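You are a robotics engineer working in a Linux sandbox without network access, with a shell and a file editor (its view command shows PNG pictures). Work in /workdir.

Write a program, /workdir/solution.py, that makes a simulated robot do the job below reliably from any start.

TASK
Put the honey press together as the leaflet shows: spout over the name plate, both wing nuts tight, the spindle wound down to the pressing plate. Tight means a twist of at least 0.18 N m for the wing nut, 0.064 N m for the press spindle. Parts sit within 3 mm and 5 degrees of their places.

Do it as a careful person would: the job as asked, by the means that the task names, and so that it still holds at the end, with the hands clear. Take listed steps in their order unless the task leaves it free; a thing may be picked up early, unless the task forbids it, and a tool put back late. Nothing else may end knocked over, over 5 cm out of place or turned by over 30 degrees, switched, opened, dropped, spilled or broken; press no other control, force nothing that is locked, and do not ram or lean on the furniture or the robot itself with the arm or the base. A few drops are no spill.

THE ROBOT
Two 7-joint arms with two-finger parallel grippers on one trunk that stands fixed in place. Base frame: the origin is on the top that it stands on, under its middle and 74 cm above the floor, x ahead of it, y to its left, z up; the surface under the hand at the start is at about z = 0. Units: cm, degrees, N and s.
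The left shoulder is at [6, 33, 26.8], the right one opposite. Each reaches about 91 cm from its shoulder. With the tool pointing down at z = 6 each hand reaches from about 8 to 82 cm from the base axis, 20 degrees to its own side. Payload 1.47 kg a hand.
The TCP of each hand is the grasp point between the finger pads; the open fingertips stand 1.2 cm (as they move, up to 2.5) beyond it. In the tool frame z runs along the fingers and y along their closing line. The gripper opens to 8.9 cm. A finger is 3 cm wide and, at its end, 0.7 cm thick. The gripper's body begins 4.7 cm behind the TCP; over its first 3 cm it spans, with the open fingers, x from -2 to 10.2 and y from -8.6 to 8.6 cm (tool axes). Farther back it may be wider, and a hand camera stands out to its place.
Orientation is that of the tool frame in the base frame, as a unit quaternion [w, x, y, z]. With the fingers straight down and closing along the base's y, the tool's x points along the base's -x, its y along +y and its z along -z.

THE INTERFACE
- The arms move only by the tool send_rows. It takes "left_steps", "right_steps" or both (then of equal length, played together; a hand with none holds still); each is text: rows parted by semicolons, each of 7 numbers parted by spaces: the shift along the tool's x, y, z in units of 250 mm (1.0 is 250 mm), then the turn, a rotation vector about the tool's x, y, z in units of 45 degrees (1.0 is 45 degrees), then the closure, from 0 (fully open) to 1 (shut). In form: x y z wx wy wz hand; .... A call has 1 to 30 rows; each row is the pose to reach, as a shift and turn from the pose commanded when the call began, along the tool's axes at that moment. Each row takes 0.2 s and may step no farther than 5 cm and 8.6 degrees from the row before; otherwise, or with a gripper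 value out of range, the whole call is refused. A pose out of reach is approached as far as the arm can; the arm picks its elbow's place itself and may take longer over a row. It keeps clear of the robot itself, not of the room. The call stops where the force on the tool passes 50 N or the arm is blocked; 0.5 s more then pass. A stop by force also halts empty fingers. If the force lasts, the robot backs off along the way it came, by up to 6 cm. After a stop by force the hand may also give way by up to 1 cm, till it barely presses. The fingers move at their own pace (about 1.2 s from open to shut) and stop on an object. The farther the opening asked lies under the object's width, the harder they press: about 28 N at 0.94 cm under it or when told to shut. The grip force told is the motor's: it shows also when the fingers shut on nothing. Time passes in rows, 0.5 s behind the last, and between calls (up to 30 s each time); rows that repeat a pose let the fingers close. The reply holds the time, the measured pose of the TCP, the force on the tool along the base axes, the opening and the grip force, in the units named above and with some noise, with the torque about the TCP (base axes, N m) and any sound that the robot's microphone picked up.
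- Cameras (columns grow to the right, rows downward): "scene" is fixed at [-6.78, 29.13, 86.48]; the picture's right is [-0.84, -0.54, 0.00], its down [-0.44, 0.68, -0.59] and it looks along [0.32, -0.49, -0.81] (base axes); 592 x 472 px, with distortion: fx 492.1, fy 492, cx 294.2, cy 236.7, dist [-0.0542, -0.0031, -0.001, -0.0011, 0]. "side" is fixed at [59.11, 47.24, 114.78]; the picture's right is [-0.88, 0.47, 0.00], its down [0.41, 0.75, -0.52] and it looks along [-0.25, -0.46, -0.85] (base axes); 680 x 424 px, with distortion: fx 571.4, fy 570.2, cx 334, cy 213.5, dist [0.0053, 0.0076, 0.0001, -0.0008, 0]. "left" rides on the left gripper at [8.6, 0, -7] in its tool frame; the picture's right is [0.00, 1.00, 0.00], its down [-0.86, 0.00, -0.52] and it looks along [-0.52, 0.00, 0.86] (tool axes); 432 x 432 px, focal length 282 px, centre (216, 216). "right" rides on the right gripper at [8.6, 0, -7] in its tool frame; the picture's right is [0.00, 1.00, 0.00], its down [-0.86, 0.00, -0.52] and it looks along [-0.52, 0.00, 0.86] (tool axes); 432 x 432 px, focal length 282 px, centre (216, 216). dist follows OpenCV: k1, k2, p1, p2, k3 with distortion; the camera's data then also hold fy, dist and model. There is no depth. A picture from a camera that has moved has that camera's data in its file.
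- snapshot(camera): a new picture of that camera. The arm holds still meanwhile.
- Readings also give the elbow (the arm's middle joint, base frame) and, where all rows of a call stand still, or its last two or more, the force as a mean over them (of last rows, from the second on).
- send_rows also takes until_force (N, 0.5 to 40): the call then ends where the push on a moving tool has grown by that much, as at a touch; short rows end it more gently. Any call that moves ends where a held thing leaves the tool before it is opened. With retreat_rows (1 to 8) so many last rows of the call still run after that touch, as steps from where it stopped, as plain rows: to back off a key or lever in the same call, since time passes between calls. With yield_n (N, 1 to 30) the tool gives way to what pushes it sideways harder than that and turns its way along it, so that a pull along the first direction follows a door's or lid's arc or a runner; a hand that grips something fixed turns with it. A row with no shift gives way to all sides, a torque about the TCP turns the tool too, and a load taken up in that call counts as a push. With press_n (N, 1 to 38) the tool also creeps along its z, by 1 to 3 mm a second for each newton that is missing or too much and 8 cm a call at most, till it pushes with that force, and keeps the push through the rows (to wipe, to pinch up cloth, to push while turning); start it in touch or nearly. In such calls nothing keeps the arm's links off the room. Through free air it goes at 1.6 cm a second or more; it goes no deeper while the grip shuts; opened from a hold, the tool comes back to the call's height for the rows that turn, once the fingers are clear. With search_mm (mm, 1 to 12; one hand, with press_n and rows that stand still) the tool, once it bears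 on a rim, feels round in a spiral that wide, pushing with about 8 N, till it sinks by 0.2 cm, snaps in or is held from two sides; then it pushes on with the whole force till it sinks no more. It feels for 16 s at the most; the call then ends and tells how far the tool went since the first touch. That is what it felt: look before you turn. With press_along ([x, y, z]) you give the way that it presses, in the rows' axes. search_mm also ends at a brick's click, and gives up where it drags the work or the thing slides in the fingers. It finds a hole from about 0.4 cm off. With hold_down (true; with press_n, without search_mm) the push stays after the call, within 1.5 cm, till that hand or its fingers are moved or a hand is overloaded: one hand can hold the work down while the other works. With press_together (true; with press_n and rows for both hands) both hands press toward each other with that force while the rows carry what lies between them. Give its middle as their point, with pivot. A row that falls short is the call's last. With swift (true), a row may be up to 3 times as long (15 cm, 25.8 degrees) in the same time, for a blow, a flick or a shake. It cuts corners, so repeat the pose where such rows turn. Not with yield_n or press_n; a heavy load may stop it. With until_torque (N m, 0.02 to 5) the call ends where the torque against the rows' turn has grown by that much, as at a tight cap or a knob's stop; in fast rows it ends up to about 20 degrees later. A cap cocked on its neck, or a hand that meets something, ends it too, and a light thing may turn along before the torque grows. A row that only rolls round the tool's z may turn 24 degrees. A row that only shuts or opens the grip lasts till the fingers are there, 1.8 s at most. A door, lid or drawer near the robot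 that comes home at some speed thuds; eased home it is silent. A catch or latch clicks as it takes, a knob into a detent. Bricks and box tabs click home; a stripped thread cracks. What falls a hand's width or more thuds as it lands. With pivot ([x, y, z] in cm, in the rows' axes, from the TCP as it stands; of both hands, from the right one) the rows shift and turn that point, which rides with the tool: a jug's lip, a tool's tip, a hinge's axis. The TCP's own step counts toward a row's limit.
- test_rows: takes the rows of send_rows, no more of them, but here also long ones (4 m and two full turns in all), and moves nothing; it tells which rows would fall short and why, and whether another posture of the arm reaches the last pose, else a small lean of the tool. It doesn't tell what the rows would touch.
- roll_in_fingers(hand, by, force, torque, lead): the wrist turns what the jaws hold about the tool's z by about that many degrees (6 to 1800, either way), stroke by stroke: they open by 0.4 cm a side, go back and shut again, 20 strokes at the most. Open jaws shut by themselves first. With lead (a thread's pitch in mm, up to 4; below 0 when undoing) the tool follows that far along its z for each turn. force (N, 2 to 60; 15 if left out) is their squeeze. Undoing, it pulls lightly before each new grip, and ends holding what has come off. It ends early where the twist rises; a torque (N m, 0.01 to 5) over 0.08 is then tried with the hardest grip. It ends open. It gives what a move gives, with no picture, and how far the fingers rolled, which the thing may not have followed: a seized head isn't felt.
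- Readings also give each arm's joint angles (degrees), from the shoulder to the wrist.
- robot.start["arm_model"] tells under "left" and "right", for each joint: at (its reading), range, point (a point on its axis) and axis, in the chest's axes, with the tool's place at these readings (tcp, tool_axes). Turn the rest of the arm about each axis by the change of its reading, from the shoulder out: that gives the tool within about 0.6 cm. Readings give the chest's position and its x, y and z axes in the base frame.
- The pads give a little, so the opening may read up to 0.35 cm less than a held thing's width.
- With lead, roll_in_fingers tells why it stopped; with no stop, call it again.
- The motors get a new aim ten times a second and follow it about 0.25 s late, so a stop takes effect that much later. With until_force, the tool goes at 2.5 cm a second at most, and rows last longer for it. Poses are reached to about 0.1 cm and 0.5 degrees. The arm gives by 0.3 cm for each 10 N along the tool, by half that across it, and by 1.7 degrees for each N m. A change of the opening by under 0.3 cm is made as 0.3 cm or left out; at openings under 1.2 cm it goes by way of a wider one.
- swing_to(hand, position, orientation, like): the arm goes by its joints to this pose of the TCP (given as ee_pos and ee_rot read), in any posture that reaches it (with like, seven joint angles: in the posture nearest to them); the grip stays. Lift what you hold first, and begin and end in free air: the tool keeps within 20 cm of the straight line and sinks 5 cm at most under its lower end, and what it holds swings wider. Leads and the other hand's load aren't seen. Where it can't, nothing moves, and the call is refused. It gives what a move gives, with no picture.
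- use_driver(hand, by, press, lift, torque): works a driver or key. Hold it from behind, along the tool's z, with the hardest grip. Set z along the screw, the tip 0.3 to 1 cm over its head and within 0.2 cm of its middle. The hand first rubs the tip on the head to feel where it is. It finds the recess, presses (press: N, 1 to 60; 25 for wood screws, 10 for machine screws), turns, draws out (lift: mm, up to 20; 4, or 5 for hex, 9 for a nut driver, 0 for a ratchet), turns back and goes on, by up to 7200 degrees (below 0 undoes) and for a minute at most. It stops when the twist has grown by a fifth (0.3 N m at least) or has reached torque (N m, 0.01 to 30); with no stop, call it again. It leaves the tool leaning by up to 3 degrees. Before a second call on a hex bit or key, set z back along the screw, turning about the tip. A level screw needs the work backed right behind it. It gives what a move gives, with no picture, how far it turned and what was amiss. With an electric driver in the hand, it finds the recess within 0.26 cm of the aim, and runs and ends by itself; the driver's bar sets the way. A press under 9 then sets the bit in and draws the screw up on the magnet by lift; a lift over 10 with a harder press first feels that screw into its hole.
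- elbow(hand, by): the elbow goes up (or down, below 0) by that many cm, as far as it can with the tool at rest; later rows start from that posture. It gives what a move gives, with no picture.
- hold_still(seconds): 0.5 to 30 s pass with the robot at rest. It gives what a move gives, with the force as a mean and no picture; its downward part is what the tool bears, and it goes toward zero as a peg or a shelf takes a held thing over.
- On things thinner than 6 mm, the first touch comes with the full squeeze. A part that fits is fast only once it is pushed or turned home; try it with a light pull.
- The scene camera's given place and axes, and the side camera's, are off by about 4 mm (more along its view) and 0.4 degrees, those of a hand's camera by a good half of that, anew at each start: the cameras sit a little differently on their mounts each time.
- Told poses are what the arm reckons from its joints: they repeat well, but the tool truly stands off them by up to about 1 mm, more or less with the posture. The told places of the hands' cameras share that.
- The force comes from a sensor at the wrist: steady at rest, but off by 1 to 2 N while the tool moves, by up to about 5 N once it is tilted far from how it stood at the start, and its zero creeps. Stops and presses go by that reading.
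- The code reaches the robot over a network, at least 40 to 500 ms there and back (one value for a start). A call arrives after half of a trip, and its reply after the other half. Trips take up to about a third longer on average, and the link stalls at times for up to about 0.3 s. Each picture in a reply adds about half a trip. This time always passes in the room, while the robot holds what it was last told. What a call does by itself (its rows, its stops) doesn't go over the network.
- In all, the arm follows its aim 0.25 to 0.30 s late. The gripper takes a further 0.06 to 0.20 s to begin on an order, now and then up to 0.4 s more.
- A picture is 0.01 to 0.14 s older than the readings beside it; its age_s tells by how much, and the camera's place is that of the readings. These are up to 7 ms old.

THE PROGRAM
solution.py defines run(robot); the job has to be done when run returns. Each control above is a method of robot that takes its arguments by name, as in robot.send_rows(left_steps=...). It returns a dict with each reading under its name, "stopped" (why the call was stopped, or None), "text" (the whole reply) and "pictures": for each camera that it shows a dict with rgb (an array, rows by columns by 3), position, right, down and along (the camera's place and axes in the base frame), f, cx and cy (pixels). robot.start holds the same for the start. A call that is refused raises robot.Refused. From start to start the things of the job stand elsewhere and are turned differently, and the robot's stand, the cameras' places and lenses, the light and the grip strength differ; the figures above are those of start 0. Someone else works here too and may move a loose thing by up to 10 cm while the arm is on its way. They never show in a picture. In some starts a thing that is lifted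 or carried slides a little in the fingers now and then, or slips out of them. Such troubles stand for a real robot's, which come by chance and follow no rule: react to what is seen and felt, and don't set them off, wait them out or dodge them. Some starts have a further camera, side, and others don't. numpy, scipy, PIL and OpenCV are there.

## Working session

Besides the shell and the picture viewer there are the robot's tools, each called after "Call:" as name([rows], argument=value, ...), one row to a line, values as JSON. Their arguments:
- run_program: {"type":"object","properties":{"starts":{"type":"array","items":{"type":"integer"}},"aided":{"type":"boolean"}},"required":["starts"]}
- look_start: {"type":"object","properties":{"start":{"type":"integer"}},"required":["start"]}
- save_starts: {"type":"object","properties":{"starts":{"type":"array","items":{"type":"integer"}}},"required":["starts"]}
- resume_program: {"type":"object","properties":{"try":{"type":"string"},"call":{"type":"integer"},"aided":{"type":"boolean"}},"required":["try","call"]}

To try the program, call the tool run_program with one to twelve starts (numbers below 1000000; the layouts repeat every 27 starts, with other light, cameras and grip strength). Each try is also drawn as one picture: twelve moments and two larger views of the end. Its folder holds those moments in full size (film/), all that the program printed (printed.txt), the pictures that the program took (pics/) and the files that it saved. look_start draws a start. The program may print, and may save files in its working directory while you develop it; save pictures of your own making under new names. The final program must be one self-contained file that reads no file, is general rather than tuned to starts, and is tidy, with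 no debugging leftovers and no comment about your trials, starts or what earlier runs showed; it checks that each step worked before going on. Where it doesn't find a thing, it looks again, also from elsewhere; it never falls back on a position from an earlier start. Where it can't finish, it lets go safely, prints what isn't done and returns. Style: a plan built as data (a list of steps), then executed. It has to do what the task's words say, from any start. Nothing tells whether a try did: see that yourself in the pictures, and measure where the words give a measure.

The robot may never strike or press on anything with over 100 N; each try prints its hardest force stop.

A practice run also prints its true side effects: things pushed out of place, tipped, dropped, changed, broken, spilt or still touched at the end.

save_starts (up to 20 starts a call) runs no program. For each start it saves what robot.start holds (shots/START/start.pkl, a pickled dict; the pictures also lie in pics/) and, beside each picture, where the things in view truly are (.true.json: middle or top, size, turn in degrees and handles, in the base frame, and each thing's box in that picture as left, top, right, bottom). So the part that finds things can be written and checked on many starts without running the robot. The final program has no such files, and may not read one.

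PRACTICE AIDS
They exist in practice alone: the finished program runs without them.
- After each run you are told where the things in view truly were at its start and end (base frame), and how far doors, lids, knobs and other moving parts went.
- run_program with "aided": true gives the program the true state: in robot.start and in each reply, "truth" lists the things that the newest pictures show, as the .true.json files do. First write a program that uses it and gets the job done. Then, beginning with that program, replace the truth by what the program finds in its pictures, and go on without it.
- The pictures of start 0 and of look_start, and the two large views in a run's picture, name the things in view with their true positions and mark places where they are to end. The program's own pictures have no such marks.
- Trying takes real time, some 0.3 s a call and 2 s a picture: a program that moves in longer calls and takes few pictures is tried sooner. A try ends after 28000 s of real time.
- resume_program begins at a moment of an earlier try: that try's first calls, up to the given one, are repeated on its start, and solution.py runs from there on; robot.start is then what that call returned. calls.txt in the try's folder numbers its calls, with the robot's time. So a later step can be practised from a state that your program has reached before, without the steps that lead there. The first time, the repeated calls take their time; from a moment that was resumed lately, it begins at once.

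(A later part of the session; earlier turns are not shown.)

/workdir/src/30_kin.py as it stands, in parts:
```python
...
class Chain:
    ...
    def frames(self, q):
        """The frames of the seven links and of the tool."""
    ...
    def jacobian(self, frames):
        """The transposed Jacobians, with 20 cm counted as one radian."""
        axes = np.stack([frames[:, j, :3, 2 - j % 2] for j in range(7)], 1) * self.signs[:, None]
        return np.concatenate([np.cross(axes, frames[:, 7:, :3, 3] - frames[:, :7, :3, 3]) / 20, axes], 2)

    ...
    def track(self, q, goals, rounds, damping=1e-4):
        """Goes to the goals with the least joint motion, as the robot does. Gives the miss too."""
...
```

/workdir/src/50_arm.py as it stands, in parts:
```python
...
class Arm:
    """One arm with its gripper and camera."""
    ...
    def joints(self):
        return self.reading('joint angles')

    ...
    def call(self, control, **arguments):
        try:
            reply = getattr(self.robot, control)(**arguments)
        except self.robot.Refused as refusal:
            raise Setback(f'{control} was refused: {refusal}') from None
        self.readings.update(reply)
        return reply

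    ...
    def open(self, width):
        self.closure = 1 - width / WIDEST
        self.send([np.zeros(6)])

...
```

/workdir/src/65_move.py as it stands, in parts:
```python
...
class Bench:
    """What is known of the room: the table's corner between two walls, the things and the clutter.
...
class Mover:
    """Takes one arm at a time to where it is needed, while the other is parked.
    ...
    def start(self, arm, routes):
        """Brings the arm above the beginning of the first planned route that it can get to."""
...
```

```bash
cd /workdir
cat > solution.py <<'E'
import numpy as np
def run(robot):
    print(robot.start['text'][:1500])
E
cat src/80_job.py
```

```text
# ---------------------------------------------------------------------------- the work

@dataclass
class Thread:
    pitch: float
    end: float          # the height of the part when it is wound down
    twist: float        # N m to which it is tightened
    period: float       # the turn after which it offers the same grip
    grip: Grip


@dataclass
class Seat:
    """A part's place in the frame's axes; for a threaded part, the place where the thread takes."""
    at: np.ndarray
    yaws: tuple         # the turns that it may have there
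    entry: float        # how far above its place it first meets the press
    below: str = None   # the part that it fits into, if that is not the frame
    play: float = 0.0   # how far it may be set off that part's middle, toward the frame's
    thread: Thread = None

    def place(self, poses, yaw):
        """The place in the base frame, given the poses of the frame and of what is on it."""
        T = poses['frame'] @ self.at
        off = (apply(poses[self.below], np.array([0, 0, self.entry])) - T[:3, 3])[:2] if self.below else np.zeros(2)
        off *= max(0, 1 - self.play / (np.linalg.norm(off) + 1e-6))
        return standing(*T[:2, 3] + off, T[2, 3], heading(T) + yaw)

    def holds(self, T, slack=1.0):
        """Whether a part at the pose T, in the frame's axes, sits in this place or on its thread."""
        if self.thread:
            head = apply(T, np.array([0, 0, self.thread.grip.at[2, 3] - 1.5]))
            return math.dist(head[:2], self.at[:2, 3]) < 0.9 and self.thread.end - 0.5 < T[2, 3] < self.at[2, 3] + 0.4 and lean(T) < 12
        x, y, z = (T[:3, 3] - self.at[:3, 3]) / slack
        turned = 0 if self.yaws == ANY else min(abs(wrap(heading(T) - yaw)) for yaw in self.yaws)
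        return math.hypot(x, y) < 0.27 and -0.4 < z < 0.25 and lean(T) < 3.5 * slack and turned < 3 * slack


ANY = tuple(range(0, 360, 30))
NUT = Thread(0.125, SHOULDER + BAR_TOP, 0.26, 180, Grip(pinch((0, 0, 1.9), 90, 0, 0.45, 0.33), 0.33, 5.4))
SCREW = Thread(0.6, BASE_TOP + PAN_FLOOR + COMB_TOP + PLATE_TOP, 0.14, 60, Grip(pinch((0, 0, 8.4), 30, 0, 1.0, 4.7), 4.7, 6.6))
SEATS = {
    'pan': Seat(shift(z=BASE_TOP), (180,), 0.5),
    'basket': Seat(shift(z=BASE_TOP + PAN_FLOOR), ANY, 0.7, 'pan', 0.11),
    'plate': Seat(shift(z=BASE_TOP + PAN_FLOOR + COMB_TOP), ANY, 2.8, 'basket', 0.08),
    'bar': Seat(shift(z=SHOULDER), (90, -90), 2.5),
    'nut 1': Seat(shift(0, -POST, STUD_TOP - 0.2), ANY, 0.2, thread=NUT),
    'nut 2': Seat(shift(0, POST, STUD_TOP - 0.2), ANY, 0.2, thread=NUT),
    'spindle': Seat(shift(z=SHOULDER + BUSH_TOP - 0.6), ANY, 0.6, 'bar', thread=SCREW),
}
HOVER = 0.5         # the gap at which a part is lined up
FIRST_TURN = 45     # a threaded part is turned by so much before it is let go
EASY, AWKWARD, HOPELESS = 5, 16, 60     # what the errands cost that bring a part to its seat
SNUG = 0.06         # N m from which on a thread is turned in small steps


@dataclass
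class Errand:
    """An arm's routes to a grip on a part. With stages, the part passes these poses to another
    place on the table; without, it goes to its seat."""
    arm: Arm
    grip: Grip
    routes: list
    cost: float
    stages: tuple = ()
    sequel: float = 0.0     # what the errands will cost that have to follow it

    @property
    def total(self):
        return self.cost + self.sequel


class Job:
    """The steps of the work. Each raises a Setback unless it sees or feels that it has worked."""

    def __init__(self, robot):
        self.bench = Bench()
        self.mover = Mover(robot, self.bench)
        self.scout, self.poses = Scout(self.mover), self.bench.poses
        self.missed = []    # the errands that have failed since the last one that worked
        self.upset = False  # whether a step has failed since the table was last looked over

    def prepare(self):
        for arm in self.mover.arms:
            arm.move(shift(z=max(0, 38 - arm.tool[2, 3])) @ arm.tool)
        self.scout.survey()
        self.scout.name_plate()

    # ---- choosing what to do with a part

    def ways_on(self, name, load):
        """The routes that bring a held part down to its seat."""
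        seat = SEATS[name]
        place = seat.place(self.poses, 0)
        stages = [(seat.entry + HOVER, 0), (0, 0)] + [(0, -FIRST_TURN), (11, -FIRST_TURN)] * bool(seat.thread)
        return [Route([place @ standing(0, 0, z, yaw + more) @ inverse(load) for z, more in stages], 0, yaw) for yaw in seat.yaws]

    def picks(self, arm, name, grips, goals, slants):
        """The arm's routes to those of the grips that leave the hand room at one of the goals; best first.

        The slants are the sideways offsets from which the hand may come down.
        """
        def misses(grip):
            return sum(errand.arm is arm and apart(errand.grip.at, grip.at)[1] < 15 for errand in self.missed)

        T, found = self.scout.pose_of(name), []
        grips = [replace(grip, cost=grip.cost + 3 * misses(grip)) for grip in grips if misses(grip) < 2]
        rise = lifted(T, bulk(kind_of(name)), self.bench.travel_height()) @ inverse(T)
        for opening in sorted({grip.opening for grip in grips}):
            group = sorted((grip for grip in grips if grip.opening == opening), key=lambda grip: grip.cost)
            openings = opening, min(grip.width for grip in group)
            gaps = self.mover.room(arm, [opening]).route_gap(
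                [[shift(z=4) @ grip.entry(T), grip.entry(T), T @ grip.at] for grip in group], 1)
            room, routes, taken = self.mover.room(arm, openings, [name]), [], set()
            for k in np.argsort([grip.cost for grip in group] + crowding(gaps)):
                grip = group[k]
                if gaps[k] >= 0 and grip.at[:3, :3].tobytes() not in taken:
                    gap = room.hand_gap(np.array(goals) @ grip.at).max()
                    if gap >= 0:
                        taken.add(grip.at[:3, :3].tobytes())
                        routes += [Route([top @ grip.entry(T), grip.entry(T), T @ grip.at, top @ T @ grip.at],
                                         grip.cost + crowding(gap) + rank / 2, grip)
                                   for rank, top in enumerate(shift(*slant) @ rise for slant in slants)]
            found += self.mover.plan(arm, routes, openings, [name])
        return sorted(found, key=lambda route: route.cost)

    def errand(self, name, grips, goals, complete, slants=((0, 0),)):
        """The best errand with one of the grips, if any. complete(arm, grip, picks) plans on from one grip's picks."""
        for arm in self.mover.arms if goals else ():
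            picks, found = self.picks(arm, name, grips, goals, slants), []
            for grip in list(dict.fromkeys(pick.choice for pick in picks))[:8]:
                own = [pick for pick in picks if pick.choice is grip]
                if all(own[0].cost + 1.5 < errand.cost for errand in found):
                    found += filter(None, [complete(arm, grip, own)])
            if found:
                return min(found, key=lambda errand: errand.cost)
        return None

    def errand_to_seat(self, name, grips):
        def complete(arm, grip, picks):
            load = inverse(grip.at)
            puts = self.mover.plan(arm, self.ways_on(name, load), (grip.opening, grip.width), [name], (name, load, picks[0].posture))
            return puts and Errand(arm, grip, picks, picks[0].cost + puts[0].cost)

        return self.errand(name, grips, [SEATS[name].place(self.poses, yaw) for yaw in SEATS[name].yaws], complete)

    def errand_to_spot(self, name, grips, spots):
        """The part is lifted no higher than it needs to be, and carried in a straight line."""
        T, carries = self.poses[name], []
        for lift in (2.5, 6, 12, 20):
            ways = [(shift(z=lift) @ T, shift(z=lift + max(0, T[2, 3] - goal[2, 3])) @ goal, goal) for goal, _ in spots]
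            gaps = self.bench.part_gap(name, sampled([way[:2] for way in ways], 2, 30), table=True).min(1)
            carries += [(way, cost + lift / 3) for way, (_, cost), gap in zip(ways, spots, gaps) if gap > 0.5]

        def complete(arm, grip, picks):
            room = self.mover.room(arm, (grip.opening, grip.width), [name])
            gaps = room.hand_gap(np.array([way for way, _ in carries]).reshape(-1, 4, 4) @ grip.at).reshape(-1, 3).min(1)
            costs = [cost + grip.cost for _, cost in carries] + crowding(gaps)
            away = grip.at @ shift(z=-grip.back)
            routes = [Route([*picks[0].corners[2:5], *(np.array(way) @ grip.at), way[-1] @ away, shift(z=16) @ way[-1] @ away],
                            cost + grip.cost, way) for way, cost in (carries[k] for k in np.argsort(costs) if gaps[k] >= 0)]
            routes = self.mover.plan(arm, routes[:60] + routes[60::len(routes) // 100 + 1], (grip.opening, grip.width), [name])
            return routes and Errand(arm, grip, [route for route in routes if route.choice is routes[0].choice],
                                     routes[0].cost, routes[0].choice, EASY)

        outward = min((T[:2, 3] - foot for foot in self.scout.feet), key=np.linalg.norm)
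        slants = [(0, 0), 8 * unit(outward)] if np.linalg.norm(outward) < 18 else [(0, 0)]
        return self.errand(name, grips, [goal for goal, _ in spots] if carries else [], complete, slants)

    def free_spots(self, name, attitudes):
        """Poses on the table for a part, with costs: better if they are near, in the open and of an earlier attitude."""
        T, steps = self.poses[name], np.arange(-42, 43, 3)
        here = middle_of(kind_of(name), T)
        places = np.array([(here[0] + x, here[1] + y, 1.0) for x in steps for y in steps if 15 < here[0] + x < 53 and here[1] + y < 26])
        room = np.min([solid.distance(places) for solid in self.bench.solids([name])[1:] + self.scout.robot], 0)
        costs = np.linalg.norm(places - here, axis=1) / 6 + np.maximum(10 - room, 0) * 0.6 \
            + np.maximum(self.bench.corner[1] + 18 - places[:, 1], 0) / 5
        best, spots = [], []
        for k in np.argsort(costs):
            if len(best) < 9 and all(math.dist(places[k], places[j]) > 4 + len(best) / 2 for j in best):
                best.append(k)
        for rank, attitude in enumerate(attitudes):
            attitude = turn('z', heading(T) - heading(attitude)) @ pose(axes=attitude[:3, :3])
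            corners = np.concatenate([solid.corners for solid in shape_of(name, attitude)])
            attitude = shift(*-corners.mean(0)[:2], -corners[:, 2].min()) @ attitude
            spots += [(standing(*places[k, :2], 0, yaw) @ attitude, costs[k] + 0.3 * rank + abs(yaw) / 90)
                      for k in best for yaw in range(-120, 121, 30)]
        gaps = self.bench.part_gap(name, np.array([goal for goal, _ in spots]))
        return [spot for spot, gap in zip(spots, gaps) if gap > 1]

    def awkwardness(self, name, T):
        """A quick guess at the cost of taking a part again that is left lying at T, with the press built up."""
        grips = righting_grips(kind_of(name), T) if 55 < lean(T) < OVERTURNED else []
        if not grips:
            return 0
        room = self.mover.room(self.mover.arms[0], [grips[0].opening], [name])
        room.solids.append(box((-6, 6), (-10, 10), (0, 18), at=self.poses['frame']))
        gaps = room.route_gap([[shift(z=16) @ T @ grip.at, T @ grip.at] for grip in grips], 4)
        return min([10] + [grip.cost + crowding(gap) for grip, gap in zip(grips, gaps) if gap >= 0])

    @contextlib.contextmanager
    def built_up(self, name, T):
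        """Supposes for a while that a part is at T and that the parts before it are on the press."""
        now = dict(self.poses)
        for part in itertools.takewhile(lambda part: part != name, SEATS):
            self.poses[part] = SEATS[part].place(self.poses, SEATS[part].yaws[0])
        self.poses[name] = T
        try:
            yield
        finally:
            self.poses.update(now)

    def errand_onward(self, name):
        """An errand that brings a part to its seat or, if it must stand for that, sets it upright."""
        kind, T = kind_of(name), self.poses[name]
        if lean(T) < 25:
            return self.errand_to_seat(name, upright_grips(kind))
        if kind == 'spindle' and lean(T) < OVERTURNED:
            return self.errand_to_seat(name, righting_grips(kind, T))
        return self.errand_to_spot(name, righting_grips(kind, T), self.free_spots(name, toppling(kind, T)))

    def cost_from(self, name, T):
        """What it will cost to bring a part from the pose T to the built-up press."""
        if lean(T) > 25 and not righting_grips(kind_of(name), T):
            return AWKWARD - 1
        with self.built_up(name, T):
            errand = self.errand_onward(name)
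        return errand.total if errand else HOPELESS

    def errand_aside(self, name):
        """An errand that brings a part out into the open, to where it is easy to go on with it."""
        kind, T, found = kind_of(name), self.poses[name], []
        for grips, attitudes in shifts(kind, T):
            spots = [(goal, cost + max(self.awkwardness(name, rest) for rest in resting(kind, goal)))
                     for goal, cost in self.free_spots(name, attitudes) if apart(T, goal)[0] > 4 or apart(T, goal)[1] > 25]
            for _ in range(5):
                errand = self.errand_to_spot(name, grips, spots)
                if not errand:
                    break
                tried = errand.stages[-1]
                found.append(replace(errand, sequel=max(self.cost_from(name, rest) for rest in resting(kind, tried))))
                if found[-1].sequel < AWKWARD:
                    break
                spots = [(goal, cost + found[-1].sequel / 6 * (apart(tried, goal)[0] < 8) * (1 + 2 * (apart(tried, goal)[1] < 50)))
                         for goal, cost in spots]
            if any(errand.sequel < HOPELESS for errand in found):
                break
        return min(found, key=lambda errand: errand.total, default=None)

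    def next_errand(self, name):
        return self.errand_onward(name) or self.errand_aside(name)

    def thoroughly(self, search, name):
        """Searches for an errand; if there is none, once more with many more postures."""
        errand = search(name)
        if not errand:
            self.mover.effort = THOROUGH
            errand = search(name)
        self.mover.effort = QUICK
        return errand

    # ---- taking and putting down

    def above(self, name, grip):
        """The tool pose with the fingertips just over a part, on the way to a grip."""
        T = self.poses[name]
        top = max(solid.corners[:, 2].max() for solid in shape_of(name, T))
        tips = apply(grip.entry(T), finger_spheres(grip.opening)[:, :3])[:, 2].min()
        return shift(z=top + 1.5 - tips) @ grip.entry(T)

    def lower(self, arm, goal):
        if arm.feel(goal) > 0.3:
            raise Setback(f'something is in the way of the {arm.side} hand')

    def clasp(self, arm, name, grip):
        arm.open(0)
        arm.rest()
        if not grip.holds(arm.opening):
            raise Setback(f'the fingers did not close on the {kind_of(name)}')

    def take(self, name, errand):
        arm, grip, routes = errand.arm, errand.grip, errand.routes
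        if arm not in self.scout.calibrated:
            self.scout.calibrate(arm)
            routes = [replace(route, straight=False) for route in routes]
        arm.open(grip.opening)
        self.mover.start(arm, routes)
        for close in (False, True):
            view, points = arm.picture(), apply(self.poses[name], bulk(kind_of(name))[:, :3])
            if close or view.sees(points, self.bench.things([name])).mean() > 0.7:
                self.scout.refit(name, [view], (0.3, 0.3, 0.06, 0.3, 0.3, 3))
            self.lower(arm, self.above(name, grip))
        arm.move(self.above(name, grip), exact=True)
        self.lower(arm, grip.entry(self.poses[name]))
        if grip.beside:
            self.lower(arm, self.poses[name] @ grip.at)
        self.clasp(arm, name, grip)
        arm.held, arm.load, arm.grip = name, inverse(grip.at), grip

    def let_go(self, arm):
        self.poses[arm.held], arm.held = arm.tool @ arm.load, None
        arm.open(arm.grip.opening)
        if arm.grip.back:
            arm.move(arm.aim @ shift(z=-arm.grip.back), step=1)
        self.mover.rise(arm)

    def set_down(self, arm, goal):
        """Lowers the held part to its pose on the table, by feel, and lets it go."""
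        goal = goal @ inverse(arm.load)
        if arm.feel(shift(z=1) @ goal) < 0.3:
            arm.feel(shift(z=-0.5) @ goal, 0.1, 3)
        self.let_go(arm)

    def run_errand(self, name, errand):
        self.missed.append(errand)
        self.take(name, errand)
        if errand.stages:
            for stage in errand.stages[:-1]:
                errand.arm.move(stage @ errand.grip.at, step=2)
            self.set_down(errand.arm, errand.stages[-1])
        else:
            self.put_on(errand.arm)
        self.missed.clear()

    def clear_way(self, name):
        """Moves a small part aside now if the built-up press would leave it harder to take."""
        for _ in range(3):
            self.scout.inspect(name)
            with self.built_up(name, self.poses[name]):
                later = self.next_errand(name)
            now = (not later or later.total > AWKWARD) and self.thoroughly(self.errand_aside, name)
            if not now or later and later.total + 6 * later.grip.rough < max(0.8 * now.total, now.sequel + 4):
                return
            self.run_errand(name, now)

    # ---- putting parts on the press

    def line_up(self, arm, yaw):
        """Brings the held part just over its place, going by pictures that show them both."""
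        seat = SEATS[arm.held]
        for _ in range(5):
            view = arm.picture()
            self.scout.in_hand(arm, view)
            place = seat.place(self.scout.see_press([view], 0.12, seat.below), yaw)
            hover = shift(z=seat.entry + HOVER) @ place
            distance, angle = apart(hover, arm.tool @ arm.load)
            if distance > 2:
                self.lower(arm, shift(z=1) @ hover @ inverse(arm.load))
            arm.move(hover @ inverse(arm.load), step=0.5, exact=True)
            if distance < 0.25 and angle < 1.5:
                break
        return place

    def press(self, arm, force, unloaded):
        """The options for a call that presses straight down; unloaded is the reading in free air."""
        return {'press_n': float(np.clip(force + unloaded[2], 1, 15)), 'press_along': (-arm.tool[2, :3]).tolist()}

    def insert(self, arm, place, search):
        """Lowers the lined-up part; tells whether it went home, or for a thread, whether it holds."""
        seat, hover, unloaded = SEATS[arm.held], arm.tool, arm.reading('force')

        def height():
            return (arm.tool @ arm.load)[2, 3] - place[2, 3]

        def sink():
            arm.feel(shift(z=-0.4 - height()) @ arm.tool, 0.07 if seat.thread else 0.14, 4)

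        sink()
        if search and (seat.thread or height() > 0.25):
            arm.send([np.zeros(6)] * 2, search_mm=4, **self.press(arm, 6, unloaded))
            sink()
        if seat.thread:
            arm.orbit((arm.tool @ arm.load)[:3, 3], FIRST_TURN, 0, 5, **self.press(arm, 5, unloaded))
            arm.rest()
            home = height() < 0.3 and arm.feel(shift(z=0.8) @ arm.tool, 0.07, 4) > 0.35
        else:
            home = height() < 0.25
        if not home:
            arm.feel(shift(z=hover[2, 3] - arm.tool[2, 3]) @ arm.tool, 0.2, 8)
            arm.move(hover)
        return home

    def put_on(self, arm):
        name = arm.held
        self.mover.rise(arm)
        self.scout.in_hand(arm, arm.picture())
        yaw = self.mover.go(arm, self.ways_on(name, arm.load), (arm.opening, arm.grip.opening)).choice
        self.scout.offered[name] = SEATS[name].place(self.poses, yaw)
        if not any(self.insert(arm, self.line_up(arm, yaw), search) for search in (False, True, True)):
            raise Setback(f'the {kind_of(name)} does not go into its place')
        self.let_go(arm)
        self.scout.offered[name] = self.poses[name]

    def sits(self, name):
        """Looks at a part from two sides, and tells whether it sits in its place."""
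        seat = SEATS[name]
        self.scout.mounted.discard(name)
        views = self.scout.inspect(name)
        if apart(self.poses['frame'] @ seat.at, self.poses[name])[0] > 4:
            self.scout.offered.pop(name, None)
            return False
        self.scout.offered[name] = self.poses[name]
        frame = self.scout.see_press(views, 0.3)['frame']
        self.scout.move_press(frame)
        T = inverse(frame) @ self.poses[name]
        if seat.holds(T):
            level = standing(*seat.at[:2, 3], T[2, 3], heading(T)) if seat.thread else levelled(T, seat.at[2, 3])
            self.poses[name] = self.poses['frame'] @ level
            self.scout.mounted.add(name)
            del self.scout.offered[name]
        return seat.holds(T)

    def mount(self, name):
        """Brings a part to its place, or starts it on its thread; by way of the table if need be."""
        for tries in itertools.count():
            if self.sits(name):
                return
            errand = tries < 5 and self.thoroughly(self.next_errand, name)
            if not errand:
                raise Setback(f'there is no way to get the {kind_of(name)} to its place')
            self.run_errand(name, errand)

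    # ---- threads

    def reach_round(self, name):
        """Brings a hand over a threaded part and finds its axis from both ends of a stroke.

        Gives the arm and the part's heading at which a stroke ends.
        """
        thread, T = SEATS[name].thread, self.poses[name]
        grip, (x, y, z) = thread.grip, T[:3, 3]
        routes = [Route([standing(x, y, height, yaw - turned) @ grip.at
                         for height, turned in ((z, 0), (z, 95), (thread.end, 190))], 0, yaw - 185) for yaw in ANY]
        arm = self.mover.arms[0]
        arm.open(grip.opening)
        route = self.mover.go(arm, routes, (grip.opening, grip.width), [name])
        self.lower(arm, shift(z=2.5) @ route.corners[2])
        views = [arm.picture()]
        arm.roll(180)
        views.append(arm.picture())
        T = self.scout.refit(name, views, (0.2, 0.2, 0.1, 0.3, 0.3, 10))
        ahead = 185 - (route.choice + 185 - heading(T)) % thread.period
        self.poses[name] = standing(*T[:3, 3], route.choice + ahead)
        arm.roll(5 - ahead)
        arm.move(shift(z=2) @ self.poses[name] @ grip.at, exact=True)
        self.lower(arm, self.poses[name] @ grip.at)
        return arm, route.choice

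    def screw_down(self, name):
        """Turns a started part stroke by stroke, and in small steps where its twist has begun to rise."""
        thread, (arm, last) = SEATS[name].thread, self.reach_round(name)
        grip, small_steps = thread.grip, 2

        def ahead():
            return wrap(heading(self.poses[name]) - last - 90) + 90

        def screw(angle, **options):
            before, T = heading(arm.tool), self.poses[name]
            reply = arm.orbit(T[:3, 3], angle, thread.pitch, **options)
            turned = wrap(before - heading(arm.tool) - 90) + 90
            self.poses[name] = self.scout.offered[name] = shift(z=-thread.pitch * turned / 360) @ T @ turn('z', -turned)
            return reply

        while self.poses[name][2, 3] > thread.end - 0.35:
            arm.move(self.poses[name] @ grip.at, exact=True)
            arm.rest()
            free = arm.reading('ft_torque')[2]
            self.clasp(arm, name, grip)
            for _ in range(70):
                if ahead() <= 3:
                    break
                if small_steps:
                    screw(3)
                    arm.rest()
                    twist = arm.reading('ft_torque')[2] - free
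                    if twist >= thread.twist:
                        arm.open(grip.opening)
                        return self.mover.rise(arm)
                    small_steps -= twist < SNUG
                elif screw(ahead(), until_torque=SNUG)['stopped']:
                    small_steps = 8
            arm.open(grip.opening)
            arm.roll(-180)
            self.poses[name] = self.poses[name] @ turn('z', 180)
        raise Setback(f'the {kind_of(name)} does not get tight')

    def wind(self, name):
        """Winds a started part down until it is tight, and looks whether it is all the way down."""
        if name not in self.scout.mounted:
            self.mount(name)
        self.scout.mounted.discard(name)
        self.scout.offered[name] = self.poses[name]
        self.screw_down(name)
        if not self.sits(name) or self.poses[name][2, 3] > SEATS[name].thread.end + 0.25:
            raise Setback(f'the {kind_of(name)} is not wound down')

    def review(self):
        """Looks whether all parts are still in their places."""
        _, views = self.scout.close_views('plate', 32)
        frame = self.scout.see_press(views, 0.3)['frame']
        for name, seat in SEATS.items():
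            fit = fit_pose(views, SHAPES[kind_of(name)], self.poses[name], (0.1, 0.1, 0.1, 0.3, 0.3, 2), (8, 4, 2),
                           self.scout.hiders(views, [name]))
            if fit.count > FEW and (fit.support < FIRM or not seat.holds(inverse(frame) @ fit.pose, 1.6)):
                raise Setback(f'the {kind_of(name)} has left its place')

    # ---- setbacks

    def put_back(self, arm):
        """Sets the held part down where it came from, or on a free spot, or else straight below."""
        name, T = arm.held, self.poses[arm.held]
        back = [(T, -3 if name == 'spindle' and lean(T) < 25 else 5)] if T[2, 3] < 1.5 else []
        routes = [Route([goal @ inverse(arm.load)], cost, goal) for goal, cost in back + self.free_spots(name, [T])]
        self.scout.offered.pop(name, None)
        try:
            goal = self.mover.go(arm, routes, (arm.opening, arm.grip.opening)).choice
        except NoRoom:
            T = arm.tool @ arm.load
            goal = shift(z=-min(solid.corners[:, 2].min() for solid in shape_of(name, T))) @ T
        self.set_down(arm, goal)

    def clear_hands(self):
        """Puts down what is held, opens the fingers and lifts the hands."""
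        for arm in self.mover.arms:
            arm.rest(1.5)
            if arm.opening < 0.15:
                arm.held = None
            if arm.held:
                self.put_back(arm)
            if arm.reading('grasp_force') > 5:
                arm.open(np.clip(arm.opening + 1, 2.6, WIDEST))
            self.mover.rise(arm)

    def recover(self):
        self.clear_hands()
        if 'frame' in self.poses:
            self.scout.survey()
        self.upset = False
```

Call:
resume_program(try="036_start294", call=436)

```text
start 294: the program ran to its end; ended at 700 s after 0 calls; force stops 0; side effects: none; picture: runs/037_start294/film.png
truly, at the start (base frame, cm): drip pan middle [21.0, 10.5, 1.5], turned -35.0 degrees; comb basket middle [15.7, -22.2, 4.0], turned 81.0 degrees; pressing plate middle [40.1, -30.5, 2.4], turned -174.0 degrees; cross bar middle [44.5, 17.4, 1.2], turned -105.0 degrees; wing nut middle [33.8, 5.6, 0.9], turned 159.0 degrees; wing nut middle [48.6, -34.8, 0.9], turned -157.0 degrees; press spindle middle [45.6, -19.4, 1.9], turned -178.0 degrees; spindle rest middle [46.2, -13.5, 2.0], turned -90.0 degrees; honey press frame middle [33.0, -10.5, 8.0], turned -90.0 degrees; honey press leaflet middle [61.9, -10.5, 13.3], turned -90.0 degrees; feed lid middle [41.5, 39.0, 5.0], turned 90.0 degrees
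truly, at the end (base frame, cm): drip pan middle [31.6, -10.7, 3.3], turned -88.0 degrees; comb basket middle [33.0, -10.6, 6.2], turned 138.0 degrees; pressing plate middle [33.0, -10.5, 9.8], turned -114.0 degrees; cross bar middle [33.0, -10.5, 14.7], turned -90.0 degrees; wing nut middle [33.8, 5.6, 0.9], turned 159.0 degrees; wing nut middle [48.6, -34.8, 0.9], turned -157.0 degrees; press spindle middle [45.6, -19.4, 1.9], turned -178.0 degrees; spindle rest middle [46.2, -13.5, 2.0], turned -90.0 degrees; honey press leaflet middle [61.9, -10.5, 13.3], turned -90.0 degrees; honey press frame middle [33.0, -10.5, 8.0], turned -90.0 degrees; feed lid middle [41.5, 39.0, 5.0], turned 90.0 degrees
time: 699.9
left_ee_pos: [39.09, 38.8, 47.78]
left_ee_rot: [0.002, 0.996, 0.085, 0.001]
left_force: [0.3, -0.1, -0.2]
left_ft_torque: [0.02, 0.05, -0.01]
left_gripper_width: 8.89
left_grasp_force: 0.1
left_joint angles: [-9.5, -20.1, -0.4, 95.1, 0.1, 104.9, -0.2]
left_elbow: [0.88, 32.19, 56.12]
right_ee_pos: [47.93, -34.34, 23.38]
right_ee_rot: [0.122, 0.574, 0.805, -0.086]
right_force: [0.4, 0.5, 0.0]
right_ft_torque: [-0.06, 0.06, -0.02]
right_gripper_width: 5.28
right_grasp_force: 0.1
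right_joint angles: [-88.8, -72.9, 66.9, 127.6, 53.9, 81.7, -150.5]
right_elbow: [10.31, -5.51, 37.42]
chest position: [0.01, -0.01, 26.8]
chest axes: [[1.0, 0.0, 0.0], [0.0, 1.0, 0.0], [0.0, 0.0, 1.0]]
```

```bash
cd /workdir; cat tools/build.sh; python3 - <<'E'
src=''.join(open('src/'+f).read() for f in sorted(__import__('os').listdir('src')) if f.endswith('.py'))
src+='''

def run(robot):
    patch = None
    bench = Bench()
    mover = Mover(robot, bench)
    arm = mover.arms[0]
    q0 = arm.joints
    print('limits', arm.chain.limits.tolist())
    def null(q, amount):
        T = arm.chain.frames(q)[:, 7]
        q = q[None].copy()
        for _ in range(abs(amount)):
            J = arm.chain.jacobian(arm.chain.frames(q))[0]
            n = np.linalg.svd(J.T)[2][-1]
            n = n * np.sign(n[1]) * np.sign(amount)
            q, _ = arm.chain.track(q + n / np.abs(n).max(), T, 2)
        return q[0]
    for amount in (5, 10, 20, -5, -10, -20, -10, -10):
        goal = null(arm.joints, amount)
        F = arm.chain.frames(goal)[0]
        x, y, z, w = Rotation.from_matrix(F[7, :3, :3]).as_quat()
        before = arm.joints
        try:
            r = arm.call('swing_to', hand='right', position=F[7, :3, 3].tolist(), orientation=[w, x, y, z], like=goal.tolist())
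            print(amount, 'from', before.round(1), 'goal', goal.round(1), 'elbow', F[3, :3, 3].round(1), 'got', arm.joints.round(1), r['stopped'], r['text'][-100:].replace(chr(10), ' ') if 0 else '')
        except Setback as e:
            print(amount, e)
'''
open('solution.py','w').write(src)
E
cat dev/resume.py | head -40; cat tools/resume.py | head -60
```

```text
#!/bin/bash
cd /workdir; cat src/*.py "$@" > solution.py; python3 -c "import ast;ast.parse(open('solution.py').read())" && wc -l solution.py

def resumed(job):
    job.poses.update({k: np.array(T) for k, T in {'frame': [[0.9999999, 0.0004141, 6.58e-05, 33.0369916], [-0.0004142, 0.9999976, 0.0021489, -10.5612314], [-6.49e-05, -0.0021489, 0.9999977, -0.3358322], [0.0, 0.0, 0.0, 1.0]], 'leaflet': [[0.9999954, -0.00272, -0.0013376, 61.0480374], [0.0027202, 0.9999963, 0.0001115, 0.0172252], [0.0013373, -0.0001151, 0.9999991, -0.0072386], [0.0, 0.0, 0.0, 1.0]], 'rest': [[0.1306619, -0.991427, 3.62e-05, 45.0038863], [0.9914242, 0.1306616, 0.002361, -23.892059], [-0.0023455, -0.0002726, 0.9999972, -0.0583396], [0.0, 0.0, 0.0, 1.0]], 'basket': [[0.9999996, -0.0001023, -0.0008848, 17.4302159], [0.0001032, 0.9999994, 0.0010573, -26.4025908], [0.0008847, -0.0010574, 0.999999, -0.2670948], [0.0, 0.0, 0.0, 1.0]], 'pan': [[-0.9999205, -0.0123415, 0.0025995, 33.1225367], [0.0123491, -0.9999196, 0.0028955, -10.5986417], [0.0025636, 0.0029273, 0.9999924, 1.5168161], [0.0, 0.0, 0.0, 1.0]], 'plate': [[0.9999999, -3.26e-05, -0.0003646, 36.5474663], [3.28e-05, 0.9999998, 0.0006293, -39.2581041], [0.0003646, -0.0006293, 0.9999997, -0.0223999], [0.0, 0.0, 0.0, 1.0]], 'bar': [[-0.0388688, -0.9992438, -0.0009744, 44.5282343], [0.9992442, -0.0388683, -0.0005864, 10.1362222], [0.0005481, -0.0009965, 0.9999994, -0.1190685], [0.0, 0.0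, 0.0, 1.0]], 'spindle': [[0.9904313, 0.1365967, 0.0196769, 44.8072727], [-0.1366716, 0.9906132, 0.0025086, -23.8768449], [-0.0191495, -0.0051739, 0.9998032, 0.4488469], [0.0, 0.0, 0.0, 1.0]], 'nut 1': [[0.991404, 0.1307096, 0.0057596, 44.2511584], [-0.1307685, 0.9913471, 0.0114257, -28.8237378], [-0.0042163, -0.0120806, 0.9999181, 0.5213221], [0.0, 0.0, 0.0, 1.0]], 'nut 2': [[-0.9904546, -0.1378183, -0.0024001, 44.2684663], [0.1377928, -0.9904229, 0.0086972, -28.8174593], [-0.0035757, 0.0082835, 0.9999593, 0.5261923], [0.0, 0.0, 0.0, 1.0]]}.items()})
    job.bench.corner = np.array([72.4, -47.9999999999994]); job.scout.mounted = set(['pan'])
    job.bench.clutter = [tube(r, (0, h), at=shift(*c)) for c, r, h in []]
    for arm in job.mover.arms:
        if arm.side in {'right': [-0.1638, -0.0665, -0.2963, -0.0306, 0.1045, 0.0482]}: arm.mount = np.array({'right': [-0.1638, -0.0665, -0.2963, -0.0306, 0.1045, 0.0482]}[arm.side]); job.scout.calibrated.add(arm)
    job.upset = True
PLAN[:] = [Step('resume', resumed)] + PLAN[5:6]
# usage: resume.py <run> <call> <first step index> [last step index]: writes dev/resume.py with the job's state at that call
import sys,glob,os,pickle,numpy as np
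run,n,first=sys.argv[1],int(sys.argv[2]),int(sys.argv[3]); last=int(sys.argv[4])+1 if len(sys.argv)>4 else 99
F=[f for f in sorted(glob.glob(f'/workdir/runs/{run}/s*.pkl')) if int(os.path.basename(f)[1:5])<=n]
D=[pickle.load(open(f,'rb')) for f in F[-12:]]; e=D[-1]['extra']
mounts={d['cam']:np.round(d['extra']['mount'],4).tolist() for d in D}
poses={k:np.round(T,7).tolist() for k,T in e['poses'].items()}
open('/workdir/dev/resume.py','w').write(f'''
def resumed(job):
    job.poses.update({{k: np.array(T) for k, T in {poses}.items()}})
    job.bench.corner = np.array({e['corner'].tolist()}); job.scout.mounted = set({sorted(e['mounted'])})
    job.bench.clutter = [tube(r, (0, h), at=shift(*c)) for c, r, h in {[(np.round(c,2).tolist(),float(r),h) for c,r,h in e.get('tubes',[])]}]
    for arm in job.mover.arms:
        if arm.side in {mounts}: arm.mount = np.array({mounts}[arm.side]); job.scout.calibrated.add(arm)
    job.upset = True
PLAN[:] = [Step('resume', resumed)] + PLAN[{first}:{last}]
''')
print(sorted(e['mounted']),e['held'],mounts)
```

Call:
resume_program(try="036_start294", call=436)

```text
start 294: the program ran to its end; ended at 708 s after 8 calls; force stops 0; side effects: none; picture: runs/038_start294/film.png
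truly, at the start (base frame, cm): drip pan middle [21.0, 10.5, 1.5], turned -35.0 degrees; comb basket middle [15.7, -22.2, 4.0], turned 81.0 degrees; pressing plate middle [40.1, -30.5, 2.4], turned -174.0 degrees; cross bar middle [44.5, 17.4, 1.2], turned -105.0 degrees; wing nut middle [33.8, 5.6, 0.9], turned 159.0 degrees; wing nut middle [48.6, -34.8, 0.9], turned -157.0 degrees; press spindle middle [45.6, -19.4, 1.9], turned -178.0 degrees; spindle rest middle [46.2, -13.5, 2.0], turned -90.0 degrees; honey press frame middle [33.0, -10.5, 8.0], turned -90.0 degrees; honey press leaflet middle [61.9, -10.5, 13.3], turned -90.0 degrees; feed lid middle [41.5, 39.0, 5.0], turned 90.0 degrees
truly, at the end (base frame, cm): drip pan middle [31.6, -10.7, 3.3], turned -88.0 degrees; comb basket middle [33.0, -10.6, 6.2], turned 138.0 degrees; pressing plate middle [33.0, -10.5, 9.8], turned -114.0 degrees; cross bar middle [33.0, -10.5, 14.7], turned -90.0 degrees; wing nut middle [33.8, 5.6, 0.9], turned 159.0 degrees; wing nut middle [48.6, -34.8, 0.9], turned -157.0 degrees; press spindle middle [45.6, -19.4, 1.9], turned -178.0 degrees; spindle rest middle [46.2, -13.5, 2.0], turned -90.0 degrees; honey press leaflet middle [61.9, -10.5, 13.3], turned -90.0 degrees; honey press frame middle [33.0, -10.5, 8.0], turned -90.0 degrees; feed lid middle [41.5, 39.0, 5.0], turned 90.0 degrees
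limits [[-175.0, -116.0, -175.0, -3.0, -175.0, -95.0, -175.0], [175.0, 118.0, 175.0, 181.0, 175.0, 178.0, 175.0]]
5 from [ -88.8  -72.9   66.9  127.6   53.9   81.7 -150.5] goal [ -86.5  -67.9   67.9  128.1   50.2   77.7 -147.9] elbow [ 9.2 -6.4 39.7] got [ -86.4  -67.7   68.   128.1   50.1   77.6 -147.7] None 
10 from [ -86.4  -67.7   68.   128.1   50.1   77.6 -147.7] goal [ -81.7  -57.7   69.1  129.2   42.    70.3 -141.6] elbow [ 7.4 -8.8 44. ] got [ -79.1  -52.5   69.   129.9   37.5   67.1 -138.3] None 
20 from [ -79.1  -52.5   69.   129.9   37.5   67.1 -138.3] goal [ -67.   -34.    64.3  131.7   17.7   58.2 -122.7] elbow [  4.7 -17.8  52.4] got [ -63.3  -30.3   61.9  132.1   13.1   56.9 -119.1] None 
-5 from [ -63.3  -30.3   61.9  132.1   13.1   56.9 -119.1] goal [ -67.2  -34.3   64.5  131.8   18.1   58.1 -123.1] elbow [  4.7 -17.7  52.3] got [ -63.4  -30.4   61.9  132.1   13.3   57.  -119.2] None 
-10 from [ -63.4  -30.4   61.9  132.1   13.3   57.  -119.2] goal [ -70.7  -38.6   66.4  131.5   23.3   59.8 -127.1] elbow [  5.1 -15.7  51. ] got [ -67.5  -34.6   64.6  131.8   18.5   58.2 -123.3] None 
-20 from [ -67.5  -34.6   64.6  131.8   18.5   58.2 -123.3] goal [ -79.5  -53.2   69.   129.9   38.3   67.4 -138.8] elbow [  6.8 -10.2  45.9] got [ -76.8  -48.3   68.6  130.5   33.6   64.3 -135.2] None 
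-10 from [ -76.8  -48.3   68.6  130.5   33.6   64.3 -135.2] goal [ -82.   -58.3   68.9  129.4   42.9   70.6 -142.3] elbow [ 7.5 -8.6 43.8] got [ -79.5  -53.1   69.1  129.9   38.2   67.2 -138.9] None 
-10 from [ -79.5  -53.1   69.1  129.9   38.2   67.2 -138.9] goal [ -84.4  -63.1   68.7  128.8   46.9   74.1 -145.5] elbow [ 8.4 -7.4 41.8] got [ -81.7  -57.4   69.1  129.4   42.1   70.  -141.8] None
```

```bash
cd /workdir; cp bak/final3.py solution.py; cat tmp/e4.py; cat tools/ed.py; for r in runs/036_*; do echo "== $r $(tail -1 $r/calls.txt)"; head -c 1500 $r/printed.txt | grep -v '^ ' | head -14; done
```

```text
exec(open('tools/ed.py').read())
sub('src/30_kin.py',"""        links.append((carried(frames[:, 7], room.hand), room.hand[:, 3]))
""","""        links += [(carried(frames[:, 7], s), s[:, 3]) for s in (room.hand, KNUCKLES)]
""")
sub('src/30_kin.py',"sphere_gap(*group(3, 4, 5, 6), self.column","sphere_gap(*group(3, 4, 5, 6, 7), self.column")
sub('src/30_kin.py',"""# margins to the room:""","""KNUCKLES = np.array([(0, y, -6.0, 1.7) for y in (-7.3, 7.3)])    # the robot keeps these off its column, however far the jaws are shut
# margins to the room:""")
def sub(f,a,b):
    f='/workdir/'+f; s=open(f).read(); assert s.count(a)==1,(f,a,s.count(a)); open(f,'w').write(s.replace(a,b))
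def between(f,a,z,b):
    f='/workdir/'+f; s=open(f).read(); assert s.count(a)==1,(f,a,s.count(a)); i=s.index(a); j=s.index(z,i+1) if z else len(s); open(f,'w').write(s[:i]+b+s[j:])
== runs/036_start273 1141 2080.5 s hold_still
lay the pressing plate in the basket: the right arm was stopped in row 6 (right hand): the held thing left the tool
put the cross bar on the posts: the right arm was stopped in row 7 (right hand): the held thing left the tool
The honey press is assembled.
== runs/036_start278 981 1919.4 s hold_still
The honey press is assembled.
== runs/036_start280 1050 1760.4 s hold_still
The honey press is assembled.
== runs/036_start288 1008 1904.4 s hold_still
The honey press is assembled.
== runs/036_start289 1002 1653.1 s hold_still
start the first wing nut: the nut is no longer where it was
The honey press is assembled.
== runs/036_start292 1007 1655.3 s hold_still
The honey press is assembled.
== runs/036_start293 1110 1848.7 s hold_still
set the drip pan in the frame, spout over the name plate: the pan is no longer where it was
The honey press is assembled.
== runs/036_start294 1412 1526.0 s swing_to
set the drip pan in the frame, spout over the name plate: the pan is no longer where it was
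Traceback (most recent call last):
== runs/036_start296 1036 1850.3 s hold_still
The honey press is assembled.
== runs/036_start307 1055 1710.8 s hold_still
see that the second wing nut stays within reach: something is in the way of the right hand
The honey press is assembled.
== runs/036_start309 1104 2198.9 s hold_still
stand the basket in the pan: the right arm was stopped in row 7 (right hand): the held thing left the tool
The honey press is assembled.
== runs/036_start310 1084 1806.2 s hold_still
The honey press is assembled.
```

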